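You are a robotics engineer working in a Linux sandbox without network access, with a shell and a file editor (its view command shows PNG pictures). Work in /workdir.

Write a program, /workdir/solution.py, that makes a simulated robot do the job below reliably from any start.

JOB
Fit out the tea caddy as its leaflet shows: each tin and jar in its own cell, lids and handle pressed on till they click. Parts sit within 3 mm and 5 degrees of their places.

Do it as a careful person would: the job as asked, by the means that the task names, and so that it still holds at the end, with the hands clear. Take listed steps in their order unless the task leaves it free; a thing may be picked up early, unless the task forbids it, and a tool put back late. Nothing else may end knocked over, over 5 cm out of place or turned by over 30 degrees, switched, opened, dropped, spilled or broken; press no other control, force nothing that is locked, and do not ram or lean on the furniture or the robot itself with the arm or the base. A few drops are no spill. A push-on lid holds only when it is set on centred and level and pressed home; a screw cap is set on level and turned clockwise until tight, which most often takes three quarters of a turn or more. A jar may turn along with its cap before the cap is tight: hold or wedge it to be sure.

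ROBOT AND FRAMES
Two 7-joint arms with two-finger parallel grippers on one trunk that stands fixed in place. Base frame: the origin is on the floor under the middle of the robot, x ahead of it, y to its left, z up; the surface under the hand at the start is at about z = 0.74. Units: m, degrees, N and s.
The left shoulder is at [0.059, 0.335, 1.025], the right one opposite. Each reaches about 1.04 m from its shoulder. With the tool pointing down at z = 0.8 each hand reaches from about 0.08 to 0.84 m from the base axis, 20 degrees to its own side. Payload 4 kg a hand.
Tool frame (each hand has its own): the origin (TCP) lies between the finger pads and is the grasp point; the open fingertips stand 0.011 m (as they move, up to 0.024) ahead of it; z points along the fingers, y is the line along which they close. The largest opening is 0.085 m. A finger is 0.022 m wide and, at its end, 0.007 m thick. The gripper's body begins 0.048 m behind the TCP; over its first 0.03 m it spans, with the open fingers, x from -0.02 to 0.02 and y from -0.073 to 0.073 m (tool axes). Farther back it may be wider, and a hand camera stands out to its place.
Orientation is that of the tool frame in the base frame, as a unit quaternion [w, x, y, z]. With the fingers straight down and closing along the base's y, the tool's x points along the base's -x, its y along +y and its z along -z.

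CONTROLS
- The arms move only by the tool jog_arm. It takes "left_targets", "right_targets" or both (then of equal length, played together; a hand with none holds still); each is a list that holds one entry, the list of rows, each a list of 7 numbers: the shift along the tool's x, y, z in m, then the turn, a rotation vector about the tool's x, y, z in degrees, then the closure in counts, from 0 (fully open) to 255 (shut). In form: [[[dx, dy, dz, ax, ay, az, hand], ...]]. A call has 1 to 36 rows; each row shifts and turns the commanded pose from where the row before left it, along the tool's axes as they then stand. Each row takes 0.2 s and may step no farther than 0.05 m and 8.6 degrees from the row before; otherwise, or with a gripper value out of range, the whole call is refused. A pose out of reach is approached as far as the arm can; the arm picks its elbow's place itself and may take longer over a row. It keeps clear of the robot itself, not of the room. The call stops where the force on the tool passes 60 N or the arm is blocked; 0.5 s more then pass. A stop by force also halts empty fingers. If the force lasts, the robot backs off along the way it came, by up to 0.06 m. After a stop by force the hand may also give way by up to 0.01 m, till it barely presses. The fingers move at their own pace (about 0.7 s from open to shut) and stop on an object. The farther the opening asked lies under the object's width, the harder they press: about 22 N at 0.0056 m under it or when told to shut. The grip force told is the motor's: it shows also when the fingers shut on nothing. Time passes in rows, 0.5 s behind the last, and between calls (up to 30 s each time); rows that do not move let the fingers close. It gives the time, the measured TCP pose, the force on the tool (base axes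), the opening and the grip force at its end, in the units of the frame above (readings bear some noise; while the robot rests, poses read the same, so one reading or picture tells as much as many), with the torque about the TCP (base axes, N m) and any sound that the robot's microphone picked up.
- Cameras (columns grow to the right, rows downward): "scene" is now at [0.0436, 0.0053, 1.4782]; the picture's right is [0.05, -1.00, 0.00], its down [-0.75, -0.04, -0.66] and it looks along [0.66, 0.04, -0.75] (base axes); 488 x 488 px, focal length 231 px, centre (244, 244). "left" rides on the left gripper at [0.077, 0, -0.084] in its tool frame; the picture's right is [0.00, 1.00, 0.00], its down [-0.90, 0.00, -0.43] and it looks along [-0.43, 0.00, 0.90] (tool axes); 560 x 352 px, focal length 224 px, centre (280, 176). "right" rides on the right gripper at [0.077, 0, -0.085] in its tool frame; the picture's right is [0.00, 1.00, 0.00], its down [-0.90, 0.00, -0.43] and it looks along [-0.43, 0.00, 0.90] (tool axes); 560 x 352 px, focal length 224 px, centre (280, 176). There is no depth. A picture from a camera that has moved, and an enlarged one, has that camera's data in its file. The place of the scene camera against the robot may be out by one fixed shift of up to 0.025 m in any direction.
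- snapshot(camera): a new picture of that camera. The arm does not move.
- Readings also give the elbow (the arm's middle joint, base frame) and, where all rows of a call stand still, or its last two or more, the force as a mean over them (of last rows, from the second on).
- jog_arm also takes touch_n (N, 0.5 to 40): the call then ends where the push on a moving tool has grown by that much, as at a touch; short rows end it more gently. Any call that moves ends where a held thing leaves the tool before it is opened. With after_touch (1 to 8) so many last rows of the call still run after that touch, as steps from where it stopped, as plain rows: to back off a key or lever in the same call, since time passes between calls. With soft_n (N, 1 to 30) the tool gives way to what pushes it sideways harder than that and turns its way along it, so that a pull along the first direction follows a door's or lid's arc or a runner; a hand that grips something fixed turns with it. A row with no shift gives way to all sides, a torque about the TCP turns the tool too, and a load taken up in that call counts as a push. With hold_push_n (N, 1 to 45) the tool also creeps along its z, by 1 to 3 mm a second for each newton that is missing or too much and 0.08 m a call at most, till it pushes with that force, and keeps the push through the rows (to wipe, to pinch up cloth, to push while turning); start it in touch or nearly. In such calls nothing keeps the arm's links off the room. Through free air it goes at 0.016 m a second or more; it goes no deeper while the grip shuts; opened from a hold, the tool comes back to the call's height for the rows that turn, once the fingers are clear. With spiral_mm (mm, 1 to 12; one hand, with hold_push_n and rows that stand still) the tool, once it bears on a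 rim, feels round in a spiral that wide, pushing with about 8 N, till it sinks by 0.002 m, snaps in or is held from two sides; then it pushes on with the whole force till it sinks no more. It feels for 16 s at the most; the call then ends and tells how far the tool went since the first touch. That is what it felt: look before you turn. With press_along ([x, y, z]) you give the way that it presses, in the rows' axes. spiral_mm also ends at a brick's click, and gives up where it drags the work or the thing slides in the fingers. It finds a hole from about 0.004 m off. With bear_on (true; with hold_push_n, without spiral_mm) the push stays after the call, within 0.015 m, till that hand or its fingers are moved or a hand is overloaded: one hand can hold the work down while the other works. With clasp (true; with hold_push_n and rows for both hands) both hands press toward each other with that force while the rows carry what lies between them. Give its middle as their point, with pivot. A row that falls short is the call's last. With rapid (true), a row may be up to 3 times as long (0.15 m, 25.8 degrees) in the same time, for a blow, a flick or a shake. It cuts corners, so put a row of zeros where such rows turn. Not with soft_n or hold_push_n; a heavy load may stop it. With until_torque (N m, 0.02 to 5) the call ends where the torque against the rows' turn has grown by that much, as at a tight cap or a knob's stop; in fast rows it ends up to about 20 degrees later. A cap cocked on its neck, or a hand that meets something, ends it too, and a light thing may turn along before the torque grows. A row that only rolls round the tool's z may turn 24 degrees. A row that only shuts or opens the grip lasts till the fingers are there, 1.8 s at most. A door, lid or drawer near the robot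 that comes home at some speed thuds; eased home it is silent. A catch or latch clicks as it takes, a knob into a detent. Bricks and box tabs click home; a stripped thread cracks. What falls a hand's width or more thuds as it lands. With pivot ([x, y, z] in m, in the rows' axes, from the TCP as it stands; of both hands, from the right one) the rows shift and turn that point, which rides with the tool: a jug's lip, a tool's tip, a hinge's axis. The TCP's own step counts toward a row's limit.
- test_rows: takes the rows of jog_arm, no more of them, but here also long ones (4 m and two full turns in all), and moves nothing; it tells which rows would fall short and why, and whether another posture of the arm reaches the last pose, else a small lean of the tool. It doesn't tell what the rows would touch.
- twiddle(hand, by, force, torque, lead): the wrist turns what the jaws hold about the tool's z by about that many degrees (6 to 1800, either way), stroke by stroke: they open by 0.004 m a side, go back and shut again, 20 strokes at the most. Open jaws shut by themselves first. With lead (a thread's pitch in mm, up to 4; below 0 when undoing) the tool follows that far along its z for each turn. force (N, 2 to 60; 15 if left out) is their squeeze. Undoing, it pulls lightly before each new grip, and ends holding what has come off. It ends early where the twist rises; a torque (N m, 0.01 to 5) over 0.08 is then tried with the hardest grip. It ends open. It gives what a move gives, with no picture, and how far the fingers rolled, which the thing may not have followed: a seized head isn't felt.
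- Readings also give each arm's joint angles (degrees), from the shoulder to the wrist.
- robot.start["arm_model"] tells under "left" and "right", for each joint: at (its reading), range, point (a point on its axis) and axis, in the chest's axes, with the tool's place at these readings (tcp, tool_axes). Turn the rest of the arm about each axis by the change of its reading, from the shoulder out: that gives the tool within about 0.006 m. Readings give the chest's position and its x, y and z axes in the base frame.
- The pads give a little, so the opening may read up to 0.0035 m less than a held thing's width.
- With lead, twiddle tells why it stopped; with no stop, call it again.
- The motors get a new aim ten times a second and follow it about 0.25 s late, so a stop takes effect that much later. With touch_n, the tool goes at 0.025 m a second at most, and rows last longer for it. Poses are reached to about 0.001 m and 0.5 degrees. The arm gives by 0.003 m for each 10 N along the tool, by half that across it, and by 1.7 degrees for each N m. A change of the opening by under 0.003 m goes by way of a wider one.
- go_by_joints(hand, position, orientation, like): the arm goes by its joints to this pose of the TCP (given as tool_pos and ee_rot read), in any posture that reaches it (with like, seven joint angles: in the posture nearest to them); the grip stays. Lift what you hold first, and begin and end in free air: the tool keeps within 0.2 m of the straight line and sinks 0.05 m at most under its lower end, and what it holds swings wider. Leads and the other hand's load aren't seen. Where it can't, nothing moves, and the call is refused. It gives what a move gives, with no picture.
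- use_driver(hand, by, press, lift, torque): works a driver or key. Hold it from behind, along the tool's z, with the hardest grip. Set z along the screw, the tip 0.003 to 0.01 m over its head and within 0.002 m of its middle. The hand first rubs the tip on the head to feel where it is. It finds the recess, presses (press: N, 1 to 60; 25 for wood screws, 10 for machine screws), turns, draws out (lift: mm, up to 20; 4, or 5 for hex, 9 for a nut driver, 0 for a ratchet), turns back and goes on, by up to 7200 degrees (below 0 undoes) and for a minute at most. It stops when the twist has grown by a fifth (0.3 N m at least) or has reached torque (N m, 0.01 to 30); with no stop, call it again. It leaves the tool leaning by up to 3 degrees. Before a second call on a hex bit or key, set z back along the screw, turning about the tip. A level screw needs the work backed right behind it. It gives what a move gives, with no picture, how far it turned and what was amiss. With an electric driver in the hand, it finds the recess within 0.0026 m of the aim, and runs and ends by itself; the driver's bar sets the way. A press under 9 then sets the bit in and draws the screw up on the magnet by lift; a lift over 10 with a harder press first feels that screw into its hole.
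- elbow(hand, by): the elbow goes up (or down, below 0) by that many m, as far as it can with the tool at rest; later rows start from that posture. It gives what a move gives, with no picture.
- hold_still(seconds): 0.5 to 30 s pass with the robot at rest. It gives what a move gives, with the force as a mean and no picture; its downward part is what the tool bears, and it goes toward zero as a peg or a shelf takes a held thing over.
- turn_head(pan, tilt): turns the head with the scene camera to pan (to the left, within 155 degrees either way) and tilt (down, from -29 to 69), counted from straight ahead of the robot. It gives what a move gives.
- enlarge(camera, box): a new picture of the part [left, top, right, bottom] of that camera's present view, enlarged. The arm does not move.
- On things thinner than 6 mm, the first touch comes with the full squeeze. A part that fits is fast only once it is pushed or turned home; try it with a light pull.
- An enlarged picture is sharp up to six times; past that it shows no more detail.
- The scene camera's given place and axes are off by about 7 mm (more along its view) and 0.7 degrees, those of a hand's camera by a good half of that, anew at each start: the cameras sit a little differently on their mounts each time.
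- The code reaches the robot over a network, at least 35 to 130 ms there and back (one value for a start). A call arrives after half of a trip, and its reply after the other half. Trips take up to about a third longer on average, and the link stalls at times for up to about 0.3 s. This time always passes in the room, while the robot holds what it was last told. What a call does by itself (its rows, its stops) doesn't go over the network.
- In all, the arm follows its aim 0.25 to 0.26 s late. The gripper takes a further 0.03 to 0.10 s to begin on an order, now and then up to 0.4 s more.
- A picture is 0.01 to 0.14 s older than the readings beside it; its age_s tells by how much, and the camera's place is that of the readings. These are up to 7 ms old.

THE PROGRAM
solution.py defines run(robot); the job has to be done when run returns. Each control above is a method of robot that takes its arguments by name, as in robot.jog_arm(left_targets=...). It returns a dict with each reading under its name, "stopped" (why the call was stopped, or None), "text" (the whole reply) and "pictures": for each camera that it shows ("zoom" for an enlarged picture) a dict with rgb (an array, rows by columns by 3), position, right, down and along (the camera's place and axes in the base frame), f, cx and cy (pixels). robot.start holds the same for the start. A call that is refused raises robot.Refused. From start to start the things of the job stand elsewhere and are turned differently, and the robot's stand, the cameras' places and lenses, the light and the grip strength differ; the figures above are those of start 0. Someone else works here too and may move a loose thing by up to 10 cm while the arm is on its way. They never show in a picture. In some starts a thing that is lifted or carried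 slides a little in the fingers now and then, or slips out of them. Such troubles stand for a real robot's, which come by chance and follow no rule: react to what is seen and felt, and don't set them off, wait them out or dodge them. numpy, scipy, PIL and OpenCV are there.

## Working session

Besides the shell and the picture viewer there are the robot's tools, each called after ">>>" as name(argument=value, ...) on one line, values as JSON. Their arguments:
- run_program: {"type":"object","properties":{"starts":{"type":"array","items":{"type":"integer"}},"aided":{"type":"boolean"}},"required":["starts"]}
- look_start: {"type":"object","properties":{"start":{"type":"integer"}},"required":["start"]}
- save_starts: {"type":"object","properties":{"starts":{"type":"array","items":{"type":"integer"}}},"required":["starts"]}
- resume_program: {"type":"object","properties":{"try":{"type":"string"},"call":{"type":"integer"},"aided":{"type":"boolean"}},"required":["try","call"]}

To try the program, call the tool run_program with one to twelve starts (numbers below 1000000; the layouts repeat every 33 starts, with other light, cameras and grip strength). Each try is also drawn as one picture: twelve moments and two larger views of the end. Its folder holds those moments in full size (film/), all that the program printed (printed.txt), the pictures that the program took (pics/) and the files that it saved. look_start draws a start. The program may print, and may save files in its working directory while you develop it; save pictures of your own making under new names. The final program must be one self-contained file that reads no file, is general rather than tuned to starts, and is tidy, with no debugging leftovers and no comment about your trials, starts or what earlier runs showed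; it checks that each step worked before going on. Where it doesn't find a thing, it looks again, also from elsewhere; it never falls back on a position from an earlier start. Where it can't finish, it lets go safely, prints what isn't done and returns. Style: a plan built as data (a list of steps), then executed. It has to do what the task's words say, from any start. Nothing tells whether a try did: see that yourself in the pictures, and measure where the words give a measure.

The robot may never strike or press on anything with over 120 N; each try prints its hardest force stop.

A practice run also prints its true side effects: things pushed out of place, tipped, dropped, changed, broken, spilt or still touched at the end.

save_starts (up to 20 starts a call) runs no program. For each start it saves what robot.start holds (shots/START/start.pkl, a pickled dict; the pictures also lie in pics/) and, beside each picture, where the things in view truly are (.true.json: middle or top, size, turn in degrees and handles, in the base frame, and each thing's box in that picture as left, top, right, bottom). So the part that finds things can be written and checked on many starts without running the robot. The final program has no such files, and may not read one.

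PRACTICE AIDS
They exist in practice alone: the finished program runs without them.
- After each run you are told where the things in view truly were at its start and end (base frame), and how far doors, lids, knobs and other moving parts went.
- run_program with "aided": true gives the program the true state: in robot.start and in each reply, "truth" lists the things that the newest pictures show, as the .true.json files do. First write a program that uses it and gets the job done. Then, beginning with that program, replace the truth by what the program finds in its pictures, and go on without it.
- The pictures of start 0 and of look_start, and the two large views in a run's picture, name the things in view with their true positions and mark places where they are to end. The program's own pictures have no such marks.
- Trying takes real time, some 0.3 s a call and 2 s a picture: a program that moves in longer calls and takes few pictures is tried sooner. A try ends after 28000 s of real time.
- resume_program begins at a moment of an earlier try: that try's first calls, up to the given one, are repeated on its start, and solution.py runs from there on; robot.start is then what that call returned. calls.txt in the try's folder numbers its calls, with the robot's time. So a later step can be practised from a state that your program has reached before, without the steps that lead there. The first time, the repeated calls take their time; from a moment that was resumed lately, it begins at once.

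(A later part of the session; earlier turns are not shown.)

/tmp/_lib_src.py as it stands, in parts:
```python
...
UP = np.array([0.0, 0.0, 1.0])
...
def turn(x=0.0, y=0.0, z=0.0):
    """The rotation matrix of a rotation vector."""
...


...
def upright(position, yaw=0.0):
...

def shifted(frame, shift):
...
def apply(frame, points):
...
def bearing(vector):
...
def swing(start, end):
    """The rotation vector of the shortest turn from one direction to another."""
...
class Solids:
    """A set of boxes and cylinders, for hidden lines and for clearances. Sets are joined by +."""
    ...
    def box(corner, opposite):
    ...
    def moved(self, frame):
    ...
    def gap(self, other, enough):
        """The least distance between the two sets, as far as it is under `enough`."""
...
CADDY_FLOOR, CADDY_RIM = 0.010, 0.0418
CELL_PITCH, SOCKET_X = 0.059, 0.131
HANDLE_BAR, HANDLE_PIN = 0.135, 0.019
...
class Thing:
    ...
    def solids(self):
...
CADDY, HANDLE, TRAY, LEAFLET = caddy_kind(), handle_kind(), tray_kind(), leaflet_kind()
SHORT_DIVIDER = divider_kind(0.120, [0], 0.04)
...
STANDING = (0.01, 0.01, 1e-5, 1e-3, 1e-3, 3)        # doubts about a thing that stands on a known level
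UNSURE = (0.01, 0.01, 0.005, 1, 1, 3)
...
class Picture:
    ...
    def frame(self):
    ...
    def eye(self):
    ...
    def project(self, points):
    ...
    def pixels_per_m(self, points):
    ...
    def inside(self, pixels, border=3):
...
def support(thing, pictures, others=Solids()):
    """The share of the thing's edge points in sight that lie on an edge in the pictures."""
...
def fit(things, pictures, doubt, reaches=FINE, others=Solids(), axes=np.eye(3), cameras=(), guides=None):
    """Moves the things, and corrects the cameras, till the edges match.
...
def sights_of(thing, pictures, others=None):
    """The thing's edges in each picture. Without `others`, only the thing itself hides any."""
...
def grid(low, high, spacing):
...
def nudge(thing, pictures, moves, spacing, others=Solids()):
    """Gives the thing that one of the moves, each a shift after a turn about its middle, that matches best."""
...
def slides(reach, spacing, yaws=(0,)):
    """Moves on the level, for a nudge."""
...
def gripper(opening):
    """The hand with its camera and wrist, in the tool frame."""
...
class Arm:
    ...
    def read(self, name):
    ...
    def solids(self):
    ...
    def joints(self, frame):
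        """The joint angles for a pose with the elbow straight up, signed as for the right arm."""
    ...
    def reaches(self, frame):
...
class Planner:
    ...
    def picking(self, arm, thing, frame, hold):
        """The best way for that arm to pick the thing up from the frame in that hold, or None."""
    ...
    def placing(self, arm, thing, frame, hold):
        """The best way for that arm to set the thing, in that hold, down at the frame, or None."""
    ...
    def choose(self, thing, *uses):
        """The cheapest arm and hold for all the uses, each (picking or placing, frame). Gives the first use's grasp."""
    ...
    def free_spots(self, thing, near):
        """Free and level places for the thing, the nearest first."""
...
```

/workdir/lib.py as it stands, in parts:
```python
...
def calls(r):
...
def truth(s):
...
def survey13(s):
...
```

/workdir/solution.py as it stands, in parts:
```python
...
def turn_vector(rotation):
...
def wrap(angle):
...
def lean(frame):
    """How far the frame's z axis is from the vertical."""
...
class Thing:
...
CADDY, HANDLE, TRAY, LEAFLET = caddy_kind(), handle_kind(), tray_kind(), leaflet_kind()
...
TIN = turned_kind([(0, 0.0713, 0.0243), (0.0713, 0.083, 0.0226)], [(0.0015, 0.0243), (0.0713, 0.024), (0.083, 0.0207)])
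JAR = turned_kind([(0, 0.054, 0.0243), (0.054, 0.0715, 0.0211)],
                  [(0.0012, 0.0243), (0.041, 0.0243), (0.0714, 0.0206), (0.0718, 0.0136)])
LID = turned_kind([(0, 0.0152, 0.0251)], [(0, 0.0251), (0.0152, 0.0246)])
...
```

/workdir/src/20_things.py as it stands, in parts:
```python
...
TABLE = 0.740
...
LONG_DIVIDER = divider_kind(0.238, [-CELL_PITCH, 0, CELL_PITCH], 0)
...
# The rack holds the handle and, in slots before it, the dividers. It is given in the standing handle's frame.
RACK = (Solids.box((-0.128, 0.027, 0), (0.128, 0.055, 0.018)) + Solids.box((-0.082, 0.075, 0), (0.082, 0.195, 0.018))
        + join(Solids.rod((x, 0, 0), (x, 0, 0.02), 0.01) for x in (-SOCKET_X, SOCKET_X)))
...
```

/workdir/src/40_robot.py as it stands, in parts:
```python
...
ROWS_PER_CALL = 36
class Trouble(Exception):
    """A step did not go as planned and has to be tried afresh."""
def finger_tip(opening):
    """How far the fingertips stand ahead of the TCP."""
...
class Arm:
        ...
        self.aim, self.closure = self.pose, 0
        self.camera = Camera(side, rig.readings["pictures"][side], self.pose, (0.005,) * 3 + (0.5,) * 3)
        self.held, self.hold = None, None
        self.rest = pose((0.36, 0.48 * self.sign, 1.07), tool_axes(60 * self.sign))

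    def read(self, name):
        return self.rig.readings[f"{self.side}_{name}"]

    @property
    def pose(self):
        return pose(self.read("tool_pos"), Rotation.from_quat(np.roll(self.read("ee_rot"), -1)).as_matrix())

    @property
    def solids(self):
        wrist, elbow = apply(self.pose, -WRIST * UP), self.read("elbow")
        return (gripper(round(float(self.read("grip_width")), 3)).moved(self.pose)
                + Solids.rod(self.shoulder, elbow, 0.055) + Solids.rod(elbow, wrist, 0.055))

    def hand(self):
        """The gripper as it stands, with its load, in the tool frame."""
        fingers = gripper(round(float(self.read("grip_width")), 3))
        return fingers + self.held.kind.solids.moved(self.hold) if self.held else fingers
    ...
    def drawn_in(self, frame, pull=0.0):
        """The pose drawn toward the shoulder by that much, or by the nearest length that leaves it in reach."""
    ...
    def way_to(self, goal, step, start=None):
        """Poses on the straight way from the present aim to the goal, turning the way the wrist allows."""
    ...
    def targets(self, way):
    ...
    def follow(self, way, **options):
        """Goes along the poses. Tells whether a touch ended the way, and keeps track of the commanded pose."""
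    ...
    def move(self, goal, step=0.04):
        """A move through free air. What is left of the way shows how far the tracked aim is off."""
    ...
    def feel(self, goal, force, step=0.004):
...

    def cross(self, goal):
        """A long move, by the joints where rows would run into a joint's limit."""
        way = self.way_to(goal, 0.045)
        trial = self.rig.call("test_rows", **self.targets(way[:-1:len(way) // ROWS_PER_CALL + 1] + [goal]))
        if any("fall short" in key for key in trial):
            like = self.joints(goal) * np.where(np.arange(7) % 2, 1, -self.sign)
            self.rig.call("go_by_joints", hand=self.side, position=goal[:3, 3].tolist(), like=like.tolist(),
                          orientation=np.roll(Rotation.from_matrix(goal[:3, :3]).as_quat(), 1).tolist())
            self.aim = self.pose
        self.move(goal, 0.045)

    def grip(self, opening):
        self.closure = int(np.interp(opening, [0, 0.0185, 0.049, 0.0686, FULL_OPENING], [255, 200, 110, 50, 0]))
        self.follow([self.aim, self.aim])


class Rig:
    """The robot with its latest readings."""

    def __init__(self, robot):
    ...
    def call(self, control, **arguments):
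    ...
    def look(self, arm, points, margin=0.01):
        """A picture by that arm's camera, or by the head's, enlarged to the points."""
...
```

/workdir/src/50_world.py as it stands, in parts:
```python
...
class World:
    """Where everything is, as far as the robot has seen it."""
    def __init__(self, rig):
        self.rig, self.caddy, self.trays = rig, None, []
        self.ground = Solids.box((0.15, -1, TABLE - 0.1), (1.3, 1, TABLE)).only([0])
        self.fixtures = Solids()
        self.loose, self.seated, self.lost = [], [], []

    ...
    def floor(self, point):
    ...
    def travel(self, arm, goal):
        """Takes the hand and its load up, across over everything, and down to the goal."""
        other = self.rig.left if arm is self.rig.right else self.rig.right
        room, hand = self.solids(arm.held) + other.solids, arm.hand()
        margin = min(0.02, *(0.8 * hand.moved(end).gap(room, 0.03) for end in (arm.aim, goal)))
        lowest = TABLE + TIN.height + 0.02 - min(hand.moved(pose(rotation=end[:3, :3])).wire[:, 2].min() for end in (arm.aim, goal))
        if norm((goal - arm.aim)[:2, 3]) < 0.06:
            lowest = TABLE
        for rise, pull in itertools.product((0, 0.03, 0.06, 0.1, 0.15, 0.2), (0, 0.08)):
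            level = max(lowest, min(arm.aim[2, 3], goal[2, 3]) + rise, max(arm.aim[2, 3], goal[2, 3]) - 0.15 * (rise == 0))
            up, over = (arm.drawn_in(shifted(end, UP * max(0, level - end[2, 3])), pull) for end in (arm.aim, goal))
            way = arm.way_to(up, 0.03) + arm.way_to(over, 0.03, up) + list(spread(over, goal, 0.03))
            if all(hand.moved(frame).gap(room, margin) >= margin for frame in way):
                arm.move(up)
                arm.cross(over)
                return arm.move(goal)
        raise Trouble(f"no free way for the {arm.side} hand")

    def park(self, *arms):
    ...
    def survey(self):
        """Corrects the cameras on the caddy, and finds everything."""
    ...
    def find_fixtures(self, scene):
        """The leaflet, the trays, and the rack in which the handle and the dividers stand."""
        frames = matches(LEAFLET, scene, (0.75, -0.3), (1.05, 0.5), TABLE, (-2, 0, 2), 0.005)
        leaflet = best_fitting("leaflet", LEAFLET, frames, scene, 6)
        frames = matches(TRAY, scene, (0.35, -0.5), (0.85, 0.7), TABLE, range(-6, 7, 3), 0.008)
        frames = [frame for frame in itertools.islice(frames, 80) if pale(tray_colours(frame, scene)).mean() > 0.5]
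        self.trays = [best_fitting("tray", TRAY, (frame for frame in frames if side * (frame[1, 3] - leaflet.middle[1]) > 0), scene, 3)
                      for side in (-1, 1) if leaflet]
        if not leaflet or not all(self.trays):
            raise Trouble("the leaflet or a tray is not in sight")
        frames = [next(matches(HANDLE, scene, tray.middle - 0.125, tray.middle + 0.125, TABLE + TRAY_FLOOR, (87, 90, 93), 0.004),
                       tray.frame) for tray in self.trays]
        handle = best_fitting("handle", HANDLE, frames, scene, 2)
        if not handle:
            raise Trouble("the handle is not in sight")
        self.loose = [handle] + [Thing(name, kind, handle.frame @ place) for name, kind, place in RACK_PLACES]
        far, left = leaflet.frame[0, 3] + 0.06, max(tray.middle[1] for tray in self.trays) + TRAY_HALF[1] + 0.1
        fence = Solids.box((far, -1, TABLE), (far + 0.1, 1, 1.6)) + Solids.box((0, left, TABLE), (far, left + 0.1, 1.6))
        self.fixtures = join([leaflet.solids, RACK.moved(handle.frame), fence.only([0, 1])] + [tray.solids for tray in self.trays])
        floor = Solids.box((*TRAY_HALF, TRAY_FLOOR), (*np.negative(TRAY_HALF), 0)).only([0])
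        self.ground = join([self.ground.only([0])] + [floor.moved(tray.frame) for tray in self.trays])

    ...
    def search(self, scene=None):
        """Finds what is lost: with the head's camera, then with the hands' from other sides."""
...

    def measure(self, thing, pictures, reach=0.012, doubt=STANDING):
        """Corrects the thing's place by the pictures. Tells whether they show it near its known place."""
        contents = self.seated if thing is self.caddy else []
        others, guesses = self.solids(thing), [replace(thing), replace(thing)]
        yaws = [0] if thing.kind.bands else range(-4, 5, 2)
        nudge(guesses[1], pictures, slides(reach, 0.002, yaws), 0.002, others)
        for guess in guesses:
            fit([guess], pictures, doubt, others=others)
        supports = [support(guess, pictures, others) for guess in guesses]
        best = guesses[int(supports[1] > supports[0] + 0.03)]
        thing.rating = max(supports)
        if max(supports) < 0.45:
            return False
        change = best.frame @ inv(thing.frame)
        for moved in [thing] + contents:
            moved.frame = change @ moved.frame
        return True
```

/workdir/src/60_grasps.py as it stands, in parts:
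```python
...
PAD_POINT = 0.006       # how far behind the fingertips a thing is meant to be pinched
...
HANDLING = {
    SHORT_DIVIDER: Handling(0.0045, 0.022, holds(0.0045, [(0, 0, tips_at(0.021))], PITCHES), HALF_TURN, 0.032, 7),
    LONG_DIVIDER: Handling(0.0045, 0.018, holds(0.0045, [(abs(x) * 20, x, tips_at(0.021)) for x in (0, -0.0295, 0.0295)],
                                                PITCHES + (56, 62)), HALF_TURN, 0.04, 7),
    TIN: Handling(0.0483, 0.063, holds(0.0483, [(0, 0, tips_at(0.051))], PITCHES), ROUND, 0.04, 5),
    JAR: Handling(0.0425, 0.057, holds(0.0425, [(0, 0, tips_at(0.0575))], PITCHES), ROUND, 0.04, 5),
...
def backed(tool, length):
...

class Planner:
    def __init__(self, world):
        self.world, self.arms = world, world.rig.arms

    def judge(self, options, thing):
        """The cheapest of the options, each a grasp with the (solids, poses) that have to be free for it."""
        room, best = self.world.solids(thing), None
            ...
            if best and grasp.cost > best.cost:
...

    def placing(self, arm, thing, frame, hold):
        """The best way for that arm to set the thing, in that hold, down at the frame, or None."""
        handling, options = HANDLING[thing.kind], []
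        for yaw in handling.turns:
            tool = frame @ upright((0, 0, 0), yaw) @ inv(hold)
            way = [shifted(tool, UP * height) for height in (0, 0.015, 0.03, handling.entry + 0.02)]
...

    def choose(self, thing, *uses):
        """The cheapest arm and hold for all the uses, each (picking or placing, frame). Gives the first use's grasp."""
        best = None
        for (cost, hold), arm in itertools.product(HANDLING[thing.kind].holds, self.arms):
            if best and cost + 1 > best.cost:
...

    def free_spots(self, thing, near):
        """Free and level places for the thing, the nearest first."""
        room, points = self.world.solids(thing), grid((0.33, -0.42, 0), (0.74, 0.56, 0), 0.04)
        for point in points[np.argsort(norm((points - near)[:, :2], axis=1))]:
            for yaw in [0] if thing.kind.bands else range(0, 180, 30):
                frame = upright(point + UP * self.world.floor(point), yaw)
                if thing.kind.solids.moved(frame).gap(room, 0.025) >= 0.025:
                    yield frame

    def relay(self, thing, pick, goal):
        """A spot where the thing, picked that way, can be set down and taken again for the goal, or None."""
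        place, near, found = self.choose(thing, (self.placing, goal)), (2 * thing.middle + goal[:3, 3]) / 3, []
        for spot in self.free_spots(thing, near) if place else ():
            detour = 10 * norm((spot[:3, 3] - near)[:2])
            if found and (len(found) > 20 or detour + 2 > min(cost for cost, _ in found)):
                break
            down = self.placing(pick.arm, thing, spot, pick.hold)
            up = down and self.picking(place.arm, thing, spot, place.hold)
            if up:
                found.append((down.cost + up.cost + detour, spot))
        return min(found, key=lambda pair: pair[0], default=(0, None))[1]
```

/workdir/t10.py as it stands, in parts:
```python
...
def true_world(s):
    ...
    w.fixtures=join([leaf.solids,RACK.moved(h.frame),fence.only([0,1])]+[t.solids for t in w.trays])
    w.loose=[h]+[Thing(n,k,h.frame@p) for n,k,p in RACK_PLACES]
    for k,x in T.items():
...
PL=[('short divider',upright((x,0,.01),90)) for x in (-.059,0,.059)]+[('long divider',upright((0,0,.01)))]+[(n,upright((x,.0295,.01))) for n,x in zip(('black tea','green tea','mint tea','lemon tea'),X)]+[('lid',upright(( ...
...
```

```bash
cd /workdir; cat > t12.py <<'E'
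from t10 import *
s=int(sys.argv[1]); w=true_world(s); pl=Planner(w)
for n,p in PL[:3]:
    t=[t for t in w.loose if t.name==n][0]; w.loose.remove(t); t.frame=w.caddy.frame@p; w.seated.append(t)
t=[t for t in w.loose if t.name=='long divider'][0]; goal=w.caddy.frame@PL[3][1]
g=pl.choose(t,(pl.picking,t.frame)); q=pl.choose(t,(pl.placing,goal))
print(g.cost,g.tool,g.arm.joints(g.tool),w.caddy.frame[:3,3],t.frame[:3,3])
near=(2*t.middle+goal[:3,3])/3
for sp in itertools.islice(pl.free_spots(t,near),25):
    d=pl.placing(g.arm,t,sp,g.hold); u=pl.picking(q.arm,t,sp,q.hold)
    tools=[sp@upright((0,0,0),y)@inv(g.hold) for y in (0,180)]
    print(sp[:3,3],round(bearing(sp[:,0])),d and round(d.cost,1),u and round(u.cost,1),[(g.arm.reaches(x),round(gripper(.0115).moved(x).gap(w.solids(t),.02),4),round(gripper(.0115).moved(x).gap(w.ground,.02),4)) for x in tools])
E
python t12.py 3
```

```text
11.378980734177429 [[ 0.0875  0.9877  0.1297  0.6966]
 [ 0.5523 -0.1564  0.8188  0.3948]
 [ 0.829   0.     -0.5592  0.7898]
 [ 0.      0.      0.      1.    ]] [-18.0103  69.3781   0.      62.5575 -58.4499  73.9116 130.1228] [0.471 0.142 0.74 ] [0.699 0.41  0.746]
[0.45 0.38 0.74] 90 None 1.6 [(np.False_, 0.02, 0.02), (np.False_, np.float64(-0.0486), 0.02)]
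[0.45 0.42 0.74] 90 None 1.5 [(np.False_, 0.02, 0.02), (np.False_, np.float64(-0.0495), 0.02)]
[0.41 0.34 0.74] 120 None 2.5 [(np.False_, np.float64(0.0132), 0.02), (np.False_, np.float64(0.0162), 0.02)]
[0.41 0.38 0.74] 60 None 2.6 [(np.False_, 0.02, 0.02), (np.False_, np.float64(-0.0238), 0.02)]
[0.41 0.38 0.74] 90 None 2.3 [(np.False_, 0.02, 0.02), (np.False_, np.float64(-0.0486), 0.02)]
[0.41 0.38 0.74] 120 None 2.4 [(np.False_, 0.02, 0.02), (np.False_, np.float64(-0.0238), 0.02)]
[0.45 0.46 0.74] 90 None 1.4 [(np.False_, 0.02, 0.02), (np.False_, np.float64(-0.0496), 0.02)]
[0.41 0.42 0.74] 60 None 2.6 [(np.False_, 0.02, 0.02), (np.False_, np.float64(-0.05), 0.02)]
[0.41 0.42 0.74] 90 None 2.1 [(np.False_, 0.02, 0.02), (np.False_, np.float64(-0.0495), 0.02)]
[0.41 0.42 0.74] 120 None 2.2 [(np.False_, 0.02, 0.02), (np.False_, np.float64(-0.05), 0.02)]
[0.73 0.1  0.74] 90 None 1.5 [(np.False_, np.float64(-0.007), 0.02), (np.True_, np.float64(-0.0255), 0.02)]
[0.45 0.5  0.74] 60 None 1.3 [(np.False_, 0.02, 0.02), (np.False_, np.float64(-0.05), 0.02)]
[0.45 0.5  0.74] 90 None 1.3 [(np.False_, 0.02, 0.02), (np.False_, np.float64(-0.0485), 0.02)]
[0.37 0.34 0.74] 0 None None [(np.False_, 0.02, 0.02), (np.False_, 0.02, 0.02)]
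[0.37 0.34 0.74] 30 None 5.3 [(np.False_, 0.02, 0.02), (np.False_, 0.02, 0.02)]
[0.37 0.34 0.74] 60 None 3.9 [(np.False_, 0.02, 0.02), (np.False_, np.float64(0.0162), 0.02)]
[0.37 0.34 0.74] 150 None 5.3 [(np.False_, 0.02, 0.02), (np.False_, 0.02, 0.02)]
[0.37 0.3  0.74] 0 None None [(np.False_, 0.02, 0.02), (np.False_, 0.02, 0.02)]
[0.37 0.3  0.74] 30 None 5.1 [(np.False_, np.float64(0.0147), 0.02), (np.False_, 0.02, 0.02)]
[0.37 0.3  0.74] 150 None None [(np.False_, np.float64(0.0145), 0.02), (np.False_, 0.02, 0.02)]
[0.41 0.46 0.74] 60 None 2.2 [(np.False_, 0.02, 0.02), (np.False_, np.float64(-0.0495), 0.02)]
[0.41 0.46 0.74] 90 None 1.9 [(np.False_, 0.02, 0.02), (np.False_, np.float64(-0.0496), 0.02)]
[0.41 0.46 0.74] 120 None 1.9 [(np.False_, 0.02, 0.02), (np.False_, np.float64(-0.0495), 0.02)]
[0.37 0.38 0.74] 0 None None [(np.False_, 0.02, 0.02), (np.False_, 0.02, 0.02)]
[0.37 0.38 0.74] 30 None None [(np.False_, 0.02, 0.02), (np.False_, 0.02, 0.02)]
```

```bash
cd /workdir; python - <<'E'
from lib import *
rig,P,c,S=survey13(7)
T=truth(7); v=np.array(T['short divider+']['centre'])
ims=[]
for n,p in P.items():
    u=p.project(v)
    if p.inside(u,60) and apply(inv(p.frame),v)[2]>0: print(n,p.camera.name,u,p.pixels_per_m(v))
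E
ls runs/012_start0/pics | head -50; ls runs/01[01]_start0/pics | head -80 | tr '\n' ' '
```

```text
7 scene [340.3844 123.6442] 773.9401590121273
000_left.json
000_left.png
000_right.json
000_right.png
000_scene.json
000_scene.png
007_zoom.json
007_zoom.png
008_zoom.json
008_zoom.png
009_zoom.json
009_zoom.png
013_zoom.json
013_zoom.png
016_zoom.json
016_zoom.png
020_zoom.json
020_zoom.png
023_zoom.json
023_zoom.png
027_zoom.json
027_zoom.png
030_zoom.json
030_zoom.png
034_zoom.json
034_zoom.png
037_zoom.json
037_zoom.png
041_zoom.json
041_zoom.png
047_zoom.json
047_zoom.png
050_zoom.json
050_zoom.png
054_zoom.json
054_zoom.png
057_zoom.json
057_zoom.png
061_zoom.json
061_zoom.png
064_zoom.json
064_zoom.png
068_zoom.json
068_zoom.png
072_zoom.json
072_zoom.png
075_zoom.json
075_zoom.png
079_zoom.json
079_zoom.png
runs/010_start0/pics: 000_left.json 000_left.png 000_right.json 000_right.png 000_scene.json 000_scene.png 054_zoom.json 054_zoom.png 055_left.json 055_left.png 058_left.json 058_left.png 059_zoom.json 059_zoom.png 062_zoom.json 062_zoom.png 070_left.json 070_left.png 071_zoom.json 071_zoom.png 077_left.json 077_left.png 078_zoom.json 078_zoom.png  runs/011_start0/pics: 085_zoom.json 085_zoom.png 090_zoom.json 090_zoom.png 093_right.json 093_right.png 098_zoom.json 098_zoom.png 102_zoom.json 102_zoom.png 107_zoom.json 107_zoom.png 110_right.json 110_right.png 121_zoom.json 121_zoom.png 125_zoom.json 125_zoom.png 130_zoom.json 130_zoom.png 133_right.json 133_right.png 137_zoom.json 137_zoom.png 143_left.json 143_left.png 148_left.json 148_left.png 151_left.json 151_left.png 152_right.json 152_right.png 153_zoom.json 153_zoom.png 154_zoom.json 154_zoom.png 
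```

```bash
cd /workdir; python - <<'E'
from lib import *
fs=['runs/010_start0/pics/055_left.png','runs/010_start0/pics/059_zoom.png','runs/011_start0/pics/143_left.png','runs/011_start0/pics/148_left.png']
ims=[cv2.imread(f) for f in fs]
cv2.imwrite('v/a.png',np.vstack([np.hstack(ims[:2]),np.hstack(ims[2:])]) if len({i.shape for i in ims})==1 else np.vstack([np.hstack([cv2.resize(i,(560,352)) for i in ims[:2]]),np.hstack([cv2.resize(i,(560,352)) for i in ims[2:]])]))
E
```

```text
(no output)
```

View /workdir/v/a.png

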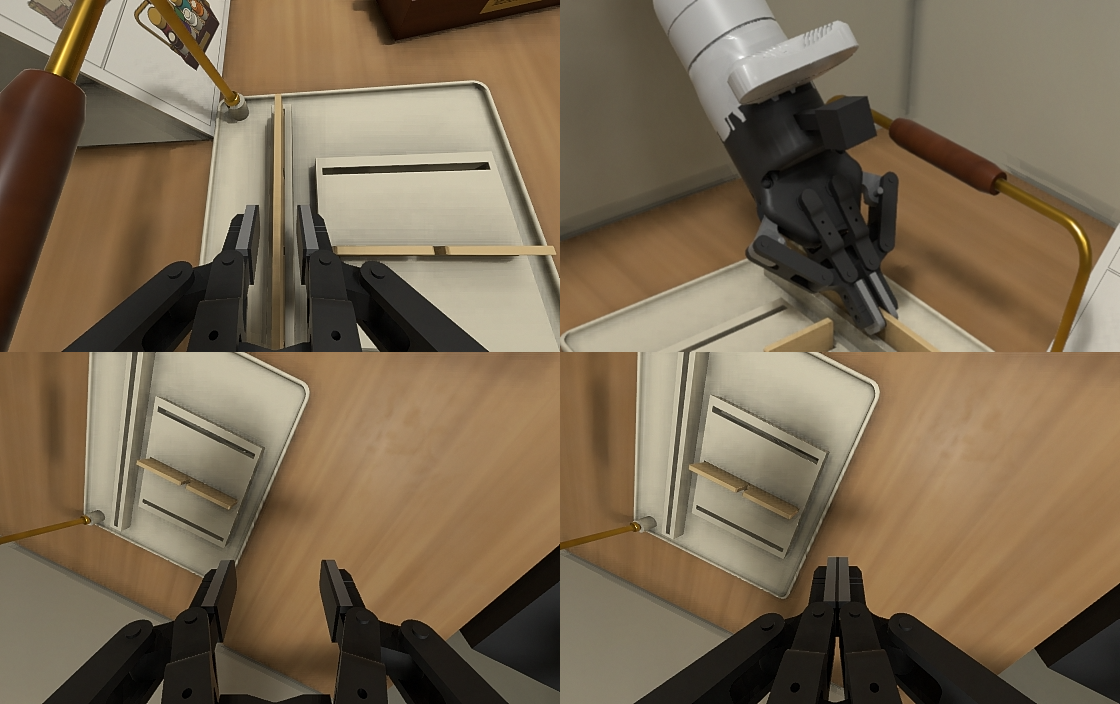

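```bash
cd /workdir; python - <<'E'
s=open('src/60_grasps.py').read()
old=s[s.index('    def free_spots('):]
s=s.replace(old,'''    def free_spots(self, thing, near):
        """Free and level places for the thing, on the table or across the rack, the nearest first."""
        room, yaws = self.world.solids(thing), [0] if thing.kind.bands else range(0, 180, 30)
        frames = [upright(point + UP * self.world.floor(point), yaw)
                  for point in grid((0.33, -0.42, 0), (0.74, 0.56, 0), 0.04) for yaw in yaws]
        if thing.kind is LONG_DIVIDER:
            frames += [self.world.rack @ upright((0, y, RACK_TOP), yaw) for y in (0.115, 0.135) for yaw in (0, -9, 9)]
        for frame in sorted(frames, key=lambda frame: norm((frame[:3, 3] - near)[:2])):
            lift = UP * 0.025 * (frame[2, 3] > TABLE + RACK_TOP)
            if thing.kind.solids.moved(shifted(frame, lift)).gap(room, 0.02) >= 0.02:
                yield frame

    def relay(self, thing, pick, goal):
        """A spot where the thing, picked that way, can be set down and taken again for the goal, or None."""
        place, near, found = self.choose(thing, (self.placing, goal)), (2 * thing.middle + goal[:3, 3]) / 3, []
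        for spot in self.free_spots(thing, near) if place else ():
            detour = 10 * norm((spot[:3, 3] - near)[:2])
            if found and (len(found) > 20 or detour + 2 > min(cost for cost, _ in found)):
                break
            down = self.placing(pick.arm, thing, spot, pick.hold)
            up = down and self.picking(place.arm, thing, spot, place.hold)
            if up:
                found.append((down.cost + up.cost + detour, spot))
        return min(found, key=lambda pair: pair[0], default=(0, None))[1]
''')
open('src/60_grasps.py','w').write(s)
s=open('src/20_things.py').read()
s=s.replace('''RACK = (Solids.box((-0.128, 0.027, 0), (0.128, 0.055, 0.018)) + Solids.box((-0.082, 0.075, 0), (0.082, 0.195, 0.018))''','''RACK_TOP = 0.018
RACK = (Solids.box((-0.128, 0.027, 0), (0.128, 0.055, RACK_TOP)) + Solids.box((-0.082, 0.07, 0), (0.082, 0.2, RACK_TOP))''')
open('src/20_things.py','w').write(s)
s=open('src/50_world.py').read()
s=s.replace("self.rig, self.caddy, self.trays = rig, None, []","self.rig, self.caddy, self.rack, self.trays = rig, None, None, []")
s=s.replace("        self.loose = [handle] + [","        self.rack = handle.frame\n        self.loose = [handle] + [")
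open('src/50_world.py','w').write(s)
s=open('t10.py').read()
s=s.replace("    w.loose=[h]+","    w.rack=h.frame; w.loose=[h]+")
open('t10.py','w').write(s)
E
(N=4 python t10.py $(seq 0 2 32) > /tmp/a.txt &  N=4 python t10.py $(seq 1 2 31) > /tmp/b.txt; wait); sort -n /tmp/a.txt /tmp/b.txt | cut -c1-100 | sed 's/L0 L0 L0//' | paste - - 
```

```text
0  [lon L56>L0[0.62 0.41]99] (tw-9 x-0.02 e3) 3	1  [lon L56>L0[0.62 0.36]99] (tw-9 x-0.02 e3) 3
2  [lon L56>L0[0.62 0.41]99] (tw-9 x-0.02 e3) 3	3  [lon L56>L0[0.62 0.41]99] (tw-9 x-0.02 e3) 3
4  [lon L56>L0[0.62 0.41]99] (tw-9 x-0.02 e3) 3	5  [lon L56>L0[0.62 0.41]99] (tw-9 x-0.02 e3) 3
6  [lon L56>L0[0.62 0.41]99] (tw-9 x-0.02 e3) 3	7  [lon L56>L0[0.62 0.41]99] (tw-9 x-0.02 e3) 3
8  [lon L56>L0[0.63 0.46]99] (tw-9 x-0.02 e3) 3	9  [lon L56>L0[0.68 0.41]90] (tw-9 x-0.02 e3) 2
10  [lon L56>L0[0.62 0.41]99] (tw-9 x-0.02 e3) 3	11  [lon L56>L0[0.62 0.36]99] (tw-9 x-0.02 e3) 3
12  [lon L56>L0[0.62 0.41]99] (tw-9 x-0.02 e3) 3	13  [lon L56>L0[0.62 0.41]99] (tw-9 x-0.02 e3) 3
14  [lon L56>L0[0.62 0.41]99] (tw-9 x-0.02 e3) 3	15  [lon L56>L0[0.62 0.41]99] (tw-9 x-0.02 e3) 3
16  [lon L56>L0[0.62 0.41]99] (tw-9 x-0.02 e3) 3	17  [lon L56>L0[0.62 0.41]99] (tw-9 x-0.02 e3) 3
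18  [lon L56>L0[0.62 0.36]99] (tw-9 x-0.02 e3) 3	19  [lon L56>L0[0.62 0.36]99] (tw-9 x-0.02 e3) 3
20  [lon L56>L0[0.62 0.41]99] (tw-9 x-0.02 e3) 3	21  [lon L56>L0[0.62 0.41]99] (tw-9 x-0.02 e3) 3
22  [lon L56>L0[0.62 0.36]99] (tw-9 x-0.02 e3) 3	23  [lon L56>L0[0.62 0.41]99] (tw-9 x-0.02 e3) 3
24  [lon L56>L0[0.62 0.41]99] (tw-9 x-0.02 e3) 3	25  [lon L56>L0[0.62 0.41]99] (tw-9 x-0.02 e3) 3
26  [lon L56>L0[0.62 0.51]99] (tw-9 x-0.02 e3) 3	27  [lon L56>L0[0.62 0.46]99] (tw-9 x-0.02 e3) 3
28  [lon L56>L0[0.62 0.41]99] (tw-9 x-0.02 e3) 3	29  [lon L56>L0[0.62 0.41]99] (tw-9 x-0.02 e3) 3
30  [lon L56>L0[0.62 0.46]99] (tw-9 x-0.02 e3) 3	31  [lon L56>L0[0.62 0.41]99] (tw-9 x-0.02 e3) 3
32  [lon L56>L0[0.62 0.46]99] (tw-9 x-0.02 e3) 3	
```

```bash
cd /workdir; python - <<'E'
s=open('src/50_world.py').read()
i=s.index('    def measure(')
s=s[:i]+'''    def measure(self, thing, pictures, doubt=STANDING, moves=None, axes=np.eye(3)):
        """Corrects the thing's place by the pictures. Tells whether it is near there, or None where they can't show."""
        others, stayed, moved = self.solids(thing), replace(thing), replace(thing)
        if sum(len(points) for _, points, _ in sights_of(thing, pictures, others)) < 25:
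            return None
        nudge(moved, pictures, moves or slides(0.012, 0.002, [0] if thing.kind.bands else range(-4, 5, 2)), 0.002, others)
        fit([moved], pictures, doubt, others=others, axes=axes)
        fit([stayed], pictures, np.multiply(doubt, 0.2), others=others, axes=axes)
        supports = [support(guess, pictures, others) for guess in (stayed, moved)]
        thing.rating = supports
        if max(supports) < 0.45:
            return False
        change = (moved if supports[1] > supports[0] + 0.04 else stayed).frame @ inv(thing.frame)
        for part in [thing] + self.seated * (thing is self.caddy):
            part.frame = change @ part.frame
        return True

    def measure_hold(self, arm, pictures):
        """Corrects how the held thing sits between the pads, along which it may have slid."""
        axes = arm.pose[:3, :3]
        moves = grid((-0.014, 0, -0.014), (0.014, 0, 0.014), 0.002) @ axes.T, [turn(*axes[:, 1] * a) for a in range(-15, 16, 3)]
        doubt = (0.005, 0.002, 0.005, 5 if arm.held.kind is HANDLE else 1, 5, 1)
        found = self.measure(arm.held, pictures, doubt, moves, axes)
        arm.hold = inv(arm.pose) @ arm.held.frame
        return found

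    def lose(self, thing):
        self.loose.remove(thing)
        self.lost.append(thing)

    def check_around(self, middle, pictures):
        """Measures the loose things near a point. Those that are not where they were count as lost."""
        near = [thing for thing in self.loose if norm((thing.middle - middle)[:2]) < 0.17]
        for thing in sorted(near, key=lambda thing: norm(thing.middle - pictures[0].eye)):
            if self.measure(thing, pictures) is False:
                self.lose(thing)
'''
s=s.replace('''                arm.move(up)
                arm.cross(over)
                return arm.move(goal)
''','''                for stop in (up, over, goal):
                    arm.cross(stop)
                return
''')
open('src/50_world.py','w').write(s)

s=open('src/40_robot.py').read()
old=s[s.index('    def cross('):s.index('    def grip(')]
s=s.replace(old,'''    def cross(self, goal):
        """A move of any length, by the joints where rows would run into a joint's limit."""
        way = self.way_to(goal, 0.045)
        rows = self.targets(way[:-1:len(way) // ROWS_PER_CALL + 1] + [goal])
        if len(way) > 5 and any("fall short" in key for key in self.rig.call("test_rows", **rows)):
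            like = self.joints(goal) * np.where(np.arange(7) % 2, 1, -self.sign)
            self.rig.call("go_by_joints", hand=self.side, position=goal[:3, 3].tolist(), like=like.tolist(),
                          orientation=np.roll(Rotation.from_matrix(goal[:3, :3]).as_quat(), 1).tolist())
            self.aim = self.pose
        if not np.allclose(goal, self.aim, atol=0.002):
            self.move(goal, 0.045)

    def rummage(self, radius):
        """Bears down lightly and circles outward, so that the held thing drops into its opening."""
        spiral = [turn(z=51 * k) @ (radius * (0.3 + 0.7 * k / 23), 0, 0) for k in range(24)]
        way = [self.aim] + [shifted(self.aim, shift) for shift in spiral] + [self.aim]
        self.follow(way, hold_push_n=2, press_along=(-self.aim[2, :3]).tolist())

''')
open('src/40_robot.py','w').write(s)

s=open('src/60_grasps.py').read()
s=s.replace('''    def placing(self, arm, thing, frame, hold):''','''    def placing(self, arm, thing, frame, hold, turns=None):''')
s=s.replace('''        for yaw in handling.turns:
            tool = frame @ upright''','''        for yaw in turns or handling.turns:
            tool = frame @ upright''')
s=s.replace('''    def choose(self, thing, *uses):''','''    def choose(self, thing, *uses, arms=None):''')
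s=s.replace("itertools.product(HANDLING[thing.kind].holds, self.arms)","itertools.product(HANDLING[thing.kind].holds, arms or self.arms)")
s=s.replace('''class Planner:''','''def squared(kind, hold):
    """The hold as the flat pads force it to be when they close."""
    pinch = pose(UP * (finger_tip(HANDLING[kind].width) - PAD_POINT))
    if kind in (SHORT_DIVIDER, LONG_DIVIDER):
        change = swing(hold[:3, 1], np.sign(hold[1, 1]) * np.eye(3)[1])
    else:
        axis = hold[:3, 0 if kind is HANDLE else 2]
        change = swing(axis, axis * (1, 0, 1))
    hold = pinch @ pose(rotation=turn(*change)) @ inv(pinch) @ hold
    return shifted(hold, apply(hold, UP * HANDLE_BAR * (kind is HANDLE)) * (0, -1, 0))


class Planner:''')
open('src/60_grasps.py','w').write(s)
E
cat > src/70_steps.py <<'E'


# ---------------------------------------------------------------- the job

@dataclass
class Step:
    part: str
    place: np.ndarray   # the part's frame in the caddy's
    onto: str = ""      # the tin that a lid goes on


TEAS, PANTRY = ("black tea", "green tea", "mint tea", "lemon tea"), ("coffee", "cocoa", "sugar", "honey")
COLUMNS, BACK_ROW, FRONT_ROW = (np.arange(4) - 1.5) * CELL_PITCH, CELL_PITCH / 2, -CELL_PITCH / 2
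LID_SEAT, HANDLE_SEAT = 0.082, 0.023

PLAN = [
    *(Step("short divider", upright((x, 0, CADDY_FLOOR), 90)) for x in (-CELL_PITCH, 0, CELL_PITCH)),
    Step("long divider", upright((0, 0, CADDY_FLOOR))),
    *(Step(tea, upright((x, BACK_ROW, CADDY_FLOOR))) for tea, x in zip(TEAS, COLUMNS)),
    *(Step("lid", upright((x, BACK_ROW, LID_SEAT)), tea) for tea, x in zip(TEAS, COLUMNS)),
    *(Step(jar, upright((x, FRONT_ROW, CADDY_FLOOR))) for jar, x in zip(PANTRY, COLUMNS)),
    Step("handle", upright((0, 0, HANDLE_SEAT))),
]
ATTEMPTS = 5


class Fitter:
    """Carries out the steps."""

    def __init__(self, robot):
        self.rig = Rig(robot)
        self.world = World(self.rig)
        self.planner = Planner(self.world)

    def base(self, step):
        """The thing that the step's part goes into or onto."""
        return next((thing for thing in self.world.seated if thing.name == step.onto), self.world.caddy)

    def goal(self, step):
        goal = self.world.caddy.frame @ step.place
        return shifted(goal, (self.base(step).middle - goal[:3, 3]) * (1, 1, 0)) if step.onto else goal

    def carry_out(self, step):
        arm = self.fetch(step)
        thing = arm.held
        self.insert(arm, step)
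        self.world.seated.append(thing)
        self.inspect(arm, thing, step)

    # ---- picking up

    def fetch(self, step):
        """Gets the step's part into a hand, in a hold that suits its place. Gives that arm."""
        world, planner, goal = self.world, self.planner, self.goal(step)
        if world.lost:
            world.search()
        things = [thing for thing in world.loose if thing.name == step.part]
        if not things:
            raise Trouble(f"no {step.part} is in sight")
        for thing in sorted(things, key=lambda thing: norm(thing.middle - goal[:3, 3])):
            if planner.choose(thing, (planner.picking, thing.frame), (planner.placing, goal)):
                return self.pick(thing, goal)
        for thing in things:
            grasp = planner.choose(thing, (planner.picking, thing.frame))
            spot = planner.relay(thing, grasp, goal) if grasp else None
            if spot is not None:
                self.put_down(self.pick(thing, spot), spot)
                return self.pick(thing, goal)
        raise Trouble(f"no grip on the {step.part} suits its place")

    def plan_pick(self, thing, goal, arms=None):
        grasp = self.planner.choose(thing, (self.planner.picking, thing.frame), (self.planner.placing, goal), arms=arms)
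        if not grasp:
            raise Trouble(f"no grip on the {thing.name} is free")
        return grasp

    def pick(self, thing, goal):
        world, handling = self.world, HANDLING[thing.kind]
        grasp = self.plan_pick(thing, goal)
        arm = grasp.arm
        world.park(arm.other)
        arm.grip(handling.opening)
        world.travel(arm, arm.drawn_in(backed(grasp.tool, 0.11)))
        world.check_around(thing.middle, [self.rig.look(arm, [thing.middle], 0.2)])
        if world.lost:
            raise Trouble(f"the {world.lost[0].name} is not where it was")
        grasp = self.plan_pick(thing, goal, [arm])
        relative = inv(thing.frame) @ grasp.tool
        world.travel(arm, backed(grasp.tool, 0.04))
        if world.measure(thing, [self.rig.look(arm, thing.solids.wire)]) is False:
            world.lose(thing)
            raise Trouble(f"the {thing.name} is not where it was")
        tool = thing.frame @ relative
        arm.move(backed(tool, 0.03))
        if arm.feel(tool, 4):
            raise Trouble(f"the fingers met something on their way to the {thing.name}")
        arm.move(tool)
        arm.grip(0)
        world.loose.remove(thing)
        arm.held, arm.hold = thing, squared(thing.kind, inv(arm.pose) @ thing.frame)
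        for shift in grasp.exit:
            arm.move(shifted(tool, shift), 0.008)
        if abs(arm.read("grip_width") - handling.width) > 0.003:
            raise Trouble(f"the {thing.name} is not in the hand")
        return arm

    # ---- setting in

    def plan_place(self, arm, goal, turns=None):
        grasp = self.planner.placing(arm, arm.held, goal, arm.hold, turns)
        if not grasp:
            raise Trouble(f"the {arm.held.name} can't be set down in this hold")
        return grasp.tool

    def check_hold(self, arm):
        if self.world.measure_hold(arm, [self.rig.look(arm, arm.held.solids.wire)]) is False:
            raise Trouble(f"the {arm.held.name} is not seen in the hand")

    def put_down(self, arm, spot):
        """Stands the held thing on a free spot."""
        self.world.travel(arm, shifted(self.plan_place(arm, spot), UP * 0.03))
        self.check_hold(arm)
        tool = self.plan_place(arm, spot)
        self.world.travel(arm, shifted(tool, UP * 0.008))
        arm.feel(shifted(tool, -UP * 0.008), 2, 0.0015)
        self.world.loose.append(arm.held)
        self.release(arm)

    def release(self, arm):
        thing = arm.held
        arm.held = None
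        arm.grip(HANDLING[thing.kind].width + 0.007)
        arm.move(shifted(arm.aim, UP * 0.04), 0.008)

    def insert(self, arm, step):
        world, thing, handling = self.world, arm.held, HANDLING[arm.held.kind]
        tool = self.plan_place(arm, self.goal(step))
        turns = [bearing((inv(self.goal(step)) @ tool @ arm.hold)[:, 0])]
        for height in (0.08, 0.012):
            world.travel(arm, shifted(tool, UP * (handling.entry + height)))
            pictures = [self.rig.look(arm, world.caddy.solids.wire)]
            if not world.measure(world.caddy, pictures):
                raise Trouble("the caddy is not where it was")
            if step.onto and world.measure(self.base(step), pictures) is False:
                raise Trouble(f"the {step.onto} is not in its cell")
            self.check_hold(arm)
            tool = self.plan_place(arm, self.goal(step), turns)
        for _ in range(2):
            arm.move(shifted(tool, UP * (handling.entry + 0.004)), 0.01)
        guided = min(handling.entry, CADDY_RIM - CADDY_FLOOR) - 0.005
        for _ in range(4):
            arm.feel(shifted(arm.aim, UP * (tool[2, 3] + guided - 0.002 - arm.aim[2, 3])), 2, 0.0015)
            if arm.pose[2, 3] - tool[2, 3] < guided:
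                break
            arm.rummage(0.002)
        else:
            raise Trouble(f"the {thing.name} does not go in")
        arm.feel(shifted(arm.aim, UP * (tool[2, 3] - 0.012 - arm.aim[2, 3])), handling.force, 0.002)
        self.release(arm)

    def inspect(self, arm, thing, step):
        arm.move(shifted(arm.aim, UP * 0.04))
        pictures = [self.rig.look(arm, self.world.caddy.solids.wire)]
        self.world.measure(self.world.caddy, pictures)
        self.world.measure(thing, pictures, UNSURE)


def run(robot):
    fitter = Fitter(robot)
    fitter.world.survey()
    for step in PLAN:
        fitter.carry_out(step)
    fitter.world.park()
E
python - <<'E'
s=open('/workdir/src/40_robot.py').read()
s=s.replace('''    @property
    def pose(self):''','''    @property
    def other(self):
        return self.rig.left if self is self.rig.right else self.rig.right

    @property
    def pose(self):''')
open('/workdir/src/40_robot.py','w').write(s)
s=open('/workdir/src/50_world.py').read()
s=s.replace('''        other = self.rig.left if arm is self.rig.right else self.rig.right
        room, hand = self.solids(arm.held) + other.solids, arm.hand()''','''        room, hand = self.solids(arm.held) + arm.other.solids, arm.hand()''')
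open('/workdir/src/50_world.py','w').write(s)
E
python - <<'E'
from lib import *
c=calls('runs/013_start7')
for n,name,kw,r in c[1:40]:
    if name=='enlarge': print(n,[k for k in r if not k.startswith(('left_','right_'))]); break
E
ls runs/002_start1 runs/012_start0; grep -l truth runs/*/log.txt | head
```

```text
5 ['stopped', 'text', '3.48 times; it has an f, cx and cy of its own', 'pictures']
runs/002_start1:
pics

runs/012_start0:
calls.pkl
calls.txt
film
film.png
log.txt
pics
printed.txt
solution.py
```

```bash
cd /workdir; cat > dev/rec.py <<'E'


# ---- development wrapper
import pickle, time as _time, os as _os, traceback as _tb, builtins as _b
LOG=open('log.txt','w')
np.set_printoptions(precision=1,suppress=True,linewidth=200)
def log(*a): _b.print(*a,file=LOG,flush=True)
def print(*a): log('PRINT',*a)
class Recorder:
    def __init__(s,robot):
        s.robot=robot; s.start=robot.start; s.Refused=robot.Refused; s.n=0; s.f=open('calls.pkl','wb'); s.dump('start',{},robot.start); s.truth=None; s.t=0
    def dump(s,name,kw,r):
        if isinstance(r,dict):
            r=dict(r); r['pictures']={k:{a:b for a,b in v.items() if a!='rgb'} for k,v in (r.get('pictures') or {}).items()}
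        pickle.dump((s.n,name,kw,r),s.f); s.f.flush()
    def __getattr__(s,name):
        def f(**kw):
            s.n+=1
            try: r=getattr(s.robot,name)(**kw)
            except s.Refused as e:
                s.dump(name,kw,str(e)); log(s.n,name,'REFUSED',e); raise
            s.truth=r.get('truth') or s.truth; s.t=r.get('time_s',s.t)
            s.dump(name,kw,r); describe(s.n,name,kw,r); return r
        return f
def describe(n,name,kw,r):
    side='left' if 'left_targets' in kw else 'right' if 'right_targets' in kw else kw.get('hand')
    extra={k:str(v)[:150] for k,v in r.items() if not k.startswith(('left_','right_','chest','head','time_s','text','pictures','truth','left joints','right joints','stopped','stops')) and v and 'of its own' not in k}
    opt={k:v for k,v in kw.items() if k in('touch_n','hold_push_n','camera','soft_n')}
    if name=='test_rows':
        if any('short' in k for k in extra): log(n,name,extra)
    elif side: log(n,r.get('time_s'),name[:3],side[0],len(kw.get(side+'_targets',[[]])[0]),opt or '',r[side+'_tool_pos'],'F',r[side+'_force'],'w',r[side+'_grip_width'],(r['stopped'] or '')[28:70],extra or '')
    else: log(n,name,opt,extra or '')
REC=None
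def vs_truth(t):
    tr=[x for x in (REC.truth or []) if isinstance(x,dict) and (t.name in x['name'])and 'centre' in x]
    if not tr or t.frame is None: return ''
    x=min(tr,key=lambda x:norm(x['centre']-t.middle))
    return f"err {(t.middle-x['centre'])*1000} yaw {0 if t.kind.bands else wrap(2*(bearing(t.frame[:,0])-x['yaw']))/2:.1f} lean {lean(t.frame):.1f}/{x['tilt']}"
_measure=World.measure
def measure(self,thing,pictures,*a,**k):
    f=thing.frame; m=thing.middle; thing.rating=None; r=_measure(self,thing,pictures,*a,**k)
    held=any(arm.held is thing for arm in self.rig.arms)
    log('   M','held' if held else '',thing.name,r,thing.rating and [round(float(x),2) for x in thing.rating],'d',(thing.middle-m)*1000,turn_vector(thing.frame@inv(f)),vs_truth(thing)); return r
World.measure=measure
_detect=World.detect
def detect(self,*a):
    before=list(self.lost); _detect(self,*a); log('   D',[(t.name,round(float(t.rating),2),(t.middle*1000).round().tolist()) for t in before if t not in self.lost],'lost',[t.name for t in self.lost])
World.detect=detect
KINDS=dict(CADDY=CADDY,HANDLE=HANDLE,TRAY=TRAY,SHORT_DIVIDER=SHORT_DIVIDER,LONG_DIVIDER=LONG_DIVIDER,TIN=TIN,JAR=JAR,LID=LID)
def freeze(x):
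    if isinstance(x,Thing): return ('T',x.name,next(k for k,v in KINDS.items() if v is x.kind),x.frame)
    if isinstance(x,Solids): return ('S',vars(x))
    return [freeze(y) for y in x] if isinstance(x,list) else x
def thaw(x):
    if isinstance(x,tuple) and x[0]=='T': return Thing(x[1],KINDS[x[2]],x[3])
    if isinstance(x,tuple) and x[0]=='S': return Solids(**x[1])
    return [thaw(y) for y in x] if isinstance(x,list) else x
def save_state(f):
    st=dict(world={k:freeze(v) for k,v in vars(f.world).items() if k!='rig'},cams=[(c.correction,c.white) for c in (f.rig.left.camera,f.rig.right.camera,f.rig.head)],arms=[(a.aim,a.closure) for a in f.rig.arms])
    pickle.dump(st,open(f'state{REC.n}.pkl','wb'))
_carry=Fitter.carry_out
def carry(self,step):
    k=[s is step for s in PLAN].index(True); save_state(self); log(f'== STEP {k} {step.part} call {REC.n} t {REC.t} cpu {_time.process_time():.0f}'); return _carry(self,step)
Fitter.carry_out=carry
_ti=Trouble.__init__
def ti(self,*a): log('!! TROUBLE',*a); _ti(self,*a)
Trouble.__init__=ti
_run=run
def run(robot):
    global REC
    REC=Recorder(robot); t0=_time.time()
    try: _run(REC)
    except Exception as e: log(_tb.format_exc()); _b.print('EXC',str(e)[:80])
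    log('== END',REC.n,REC.t,'cpu',round(_time.process_time()),'real',round(_time.time()-t0))
E
cat > mk.sh <<'E'
#!/bin/sh
cd /workdir; cat src/*.py dev/rec.py $@ > solution.py; python -c "import ast;ast.parse(open('solution.py').read())"; python -m pyflakes solution.py 2>/dev/null | head
E
chmod +x mk.sh; ./mk.sh
```

```text
(no output)
```

>>> run_program(starts=[0], aided=true)

```text
start 0: the program ran to its end; ended at 130 s after 88 calls; force stops 0; side effects: none; picture: runs/014_start0/film.png
truly, at the start (base frame, m): tea caddy middle [0.468, 0.113, 0.761], turned -170.0 degrees; short divider middle [0.605, 0.47, 0.766], turned 0.0 degrees; short divider middle [0.605, 0.41, 0.766], turned 0.0 degrees; short divider middle [0.605, 0.35, 0.766], turned 0.0 degrees; long divider middle [0.699, 0.41, 0.766], turned -90.0 degrees; black tea tin middle [0.644, -0.305, 0.787], turned -26.0 degrees; green tea tin middle [0.425, -0.081, 0.782], turned -51.0 degrees; mint tea tin middle [0.691, -0.447, 0.782], turned 108.0 degrees; lemon tea tin middle [0.919, -0.171, 0.782], turned 112.0 degrees; coffee jar middle [0.546, -0.156, 0.781], turned 118.0 degrees; cocoa jar middle [0.789, -0.376, 0.776], turned 76.0 degrees; sugar jar middle [0.65, -0.173, 0.781], turned 21.0 degrees; honey jar middle [0.839, -0.284, 0.776], turned -118.0 degrees; tin lid middle [0.446, -0.188, 0.748], turned -102.0 degrees; tin lid middle [0.682, -0.004, 0.748], turned 134.0 degrees; tin lid middle [0.56, -0.256, 0.753], turned 90.0 degrees
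truly, at the end (base frame, m): tea caddy middle [0.468, 0.113, 0.761], turned -170.0 degrees; short divider middle [0.605, 0.47, 0.766], turned 0.0 degrees; short divider middle [0.605, 0.411, 0.766], turned 0.0 degrees; short divider middle [0.527, 0.123, 0.77], turned -80.0 degrees; long divider middle [0.699, 0.41, 0.766], turned -90.0 degrees; black tea tin middle [0.644, -0.305, 0.787], turned -26.0 degrees; green tea tin middle [0.425, -0.081, 0.782], turned -51.0 degrees; mint tea tin middle [0.691, -0.447, 0.782], turned 108.0 degrees; lemon tea tin middle [0.919, -0.171, 0.782], turned 112.0 degrees; coffee jar middle [0.546, -0.156, 0.781], turned 118.0 degrees; cocoa jar middle [0.789, -0.376, 0.776], turned 76.0 degrees; sugar jar middle [0.65, -0.173, 0.781], turned 21.0 degrees; honey jar middle [0.839, -0.284, 0.776], turned -118.0 degrees; tin lid middle [0.446, -0.188, 0.748], turned -102.0 degrees; tin lid middle [0.682, -0.004, 0.748], turned 134.0 degrees; tin lid middle [0.56, -0.256, 0.753], turned 90.0 degrees
EXC the left arm was stopped: stopped in row 2 (left hand): the held thing left the
```

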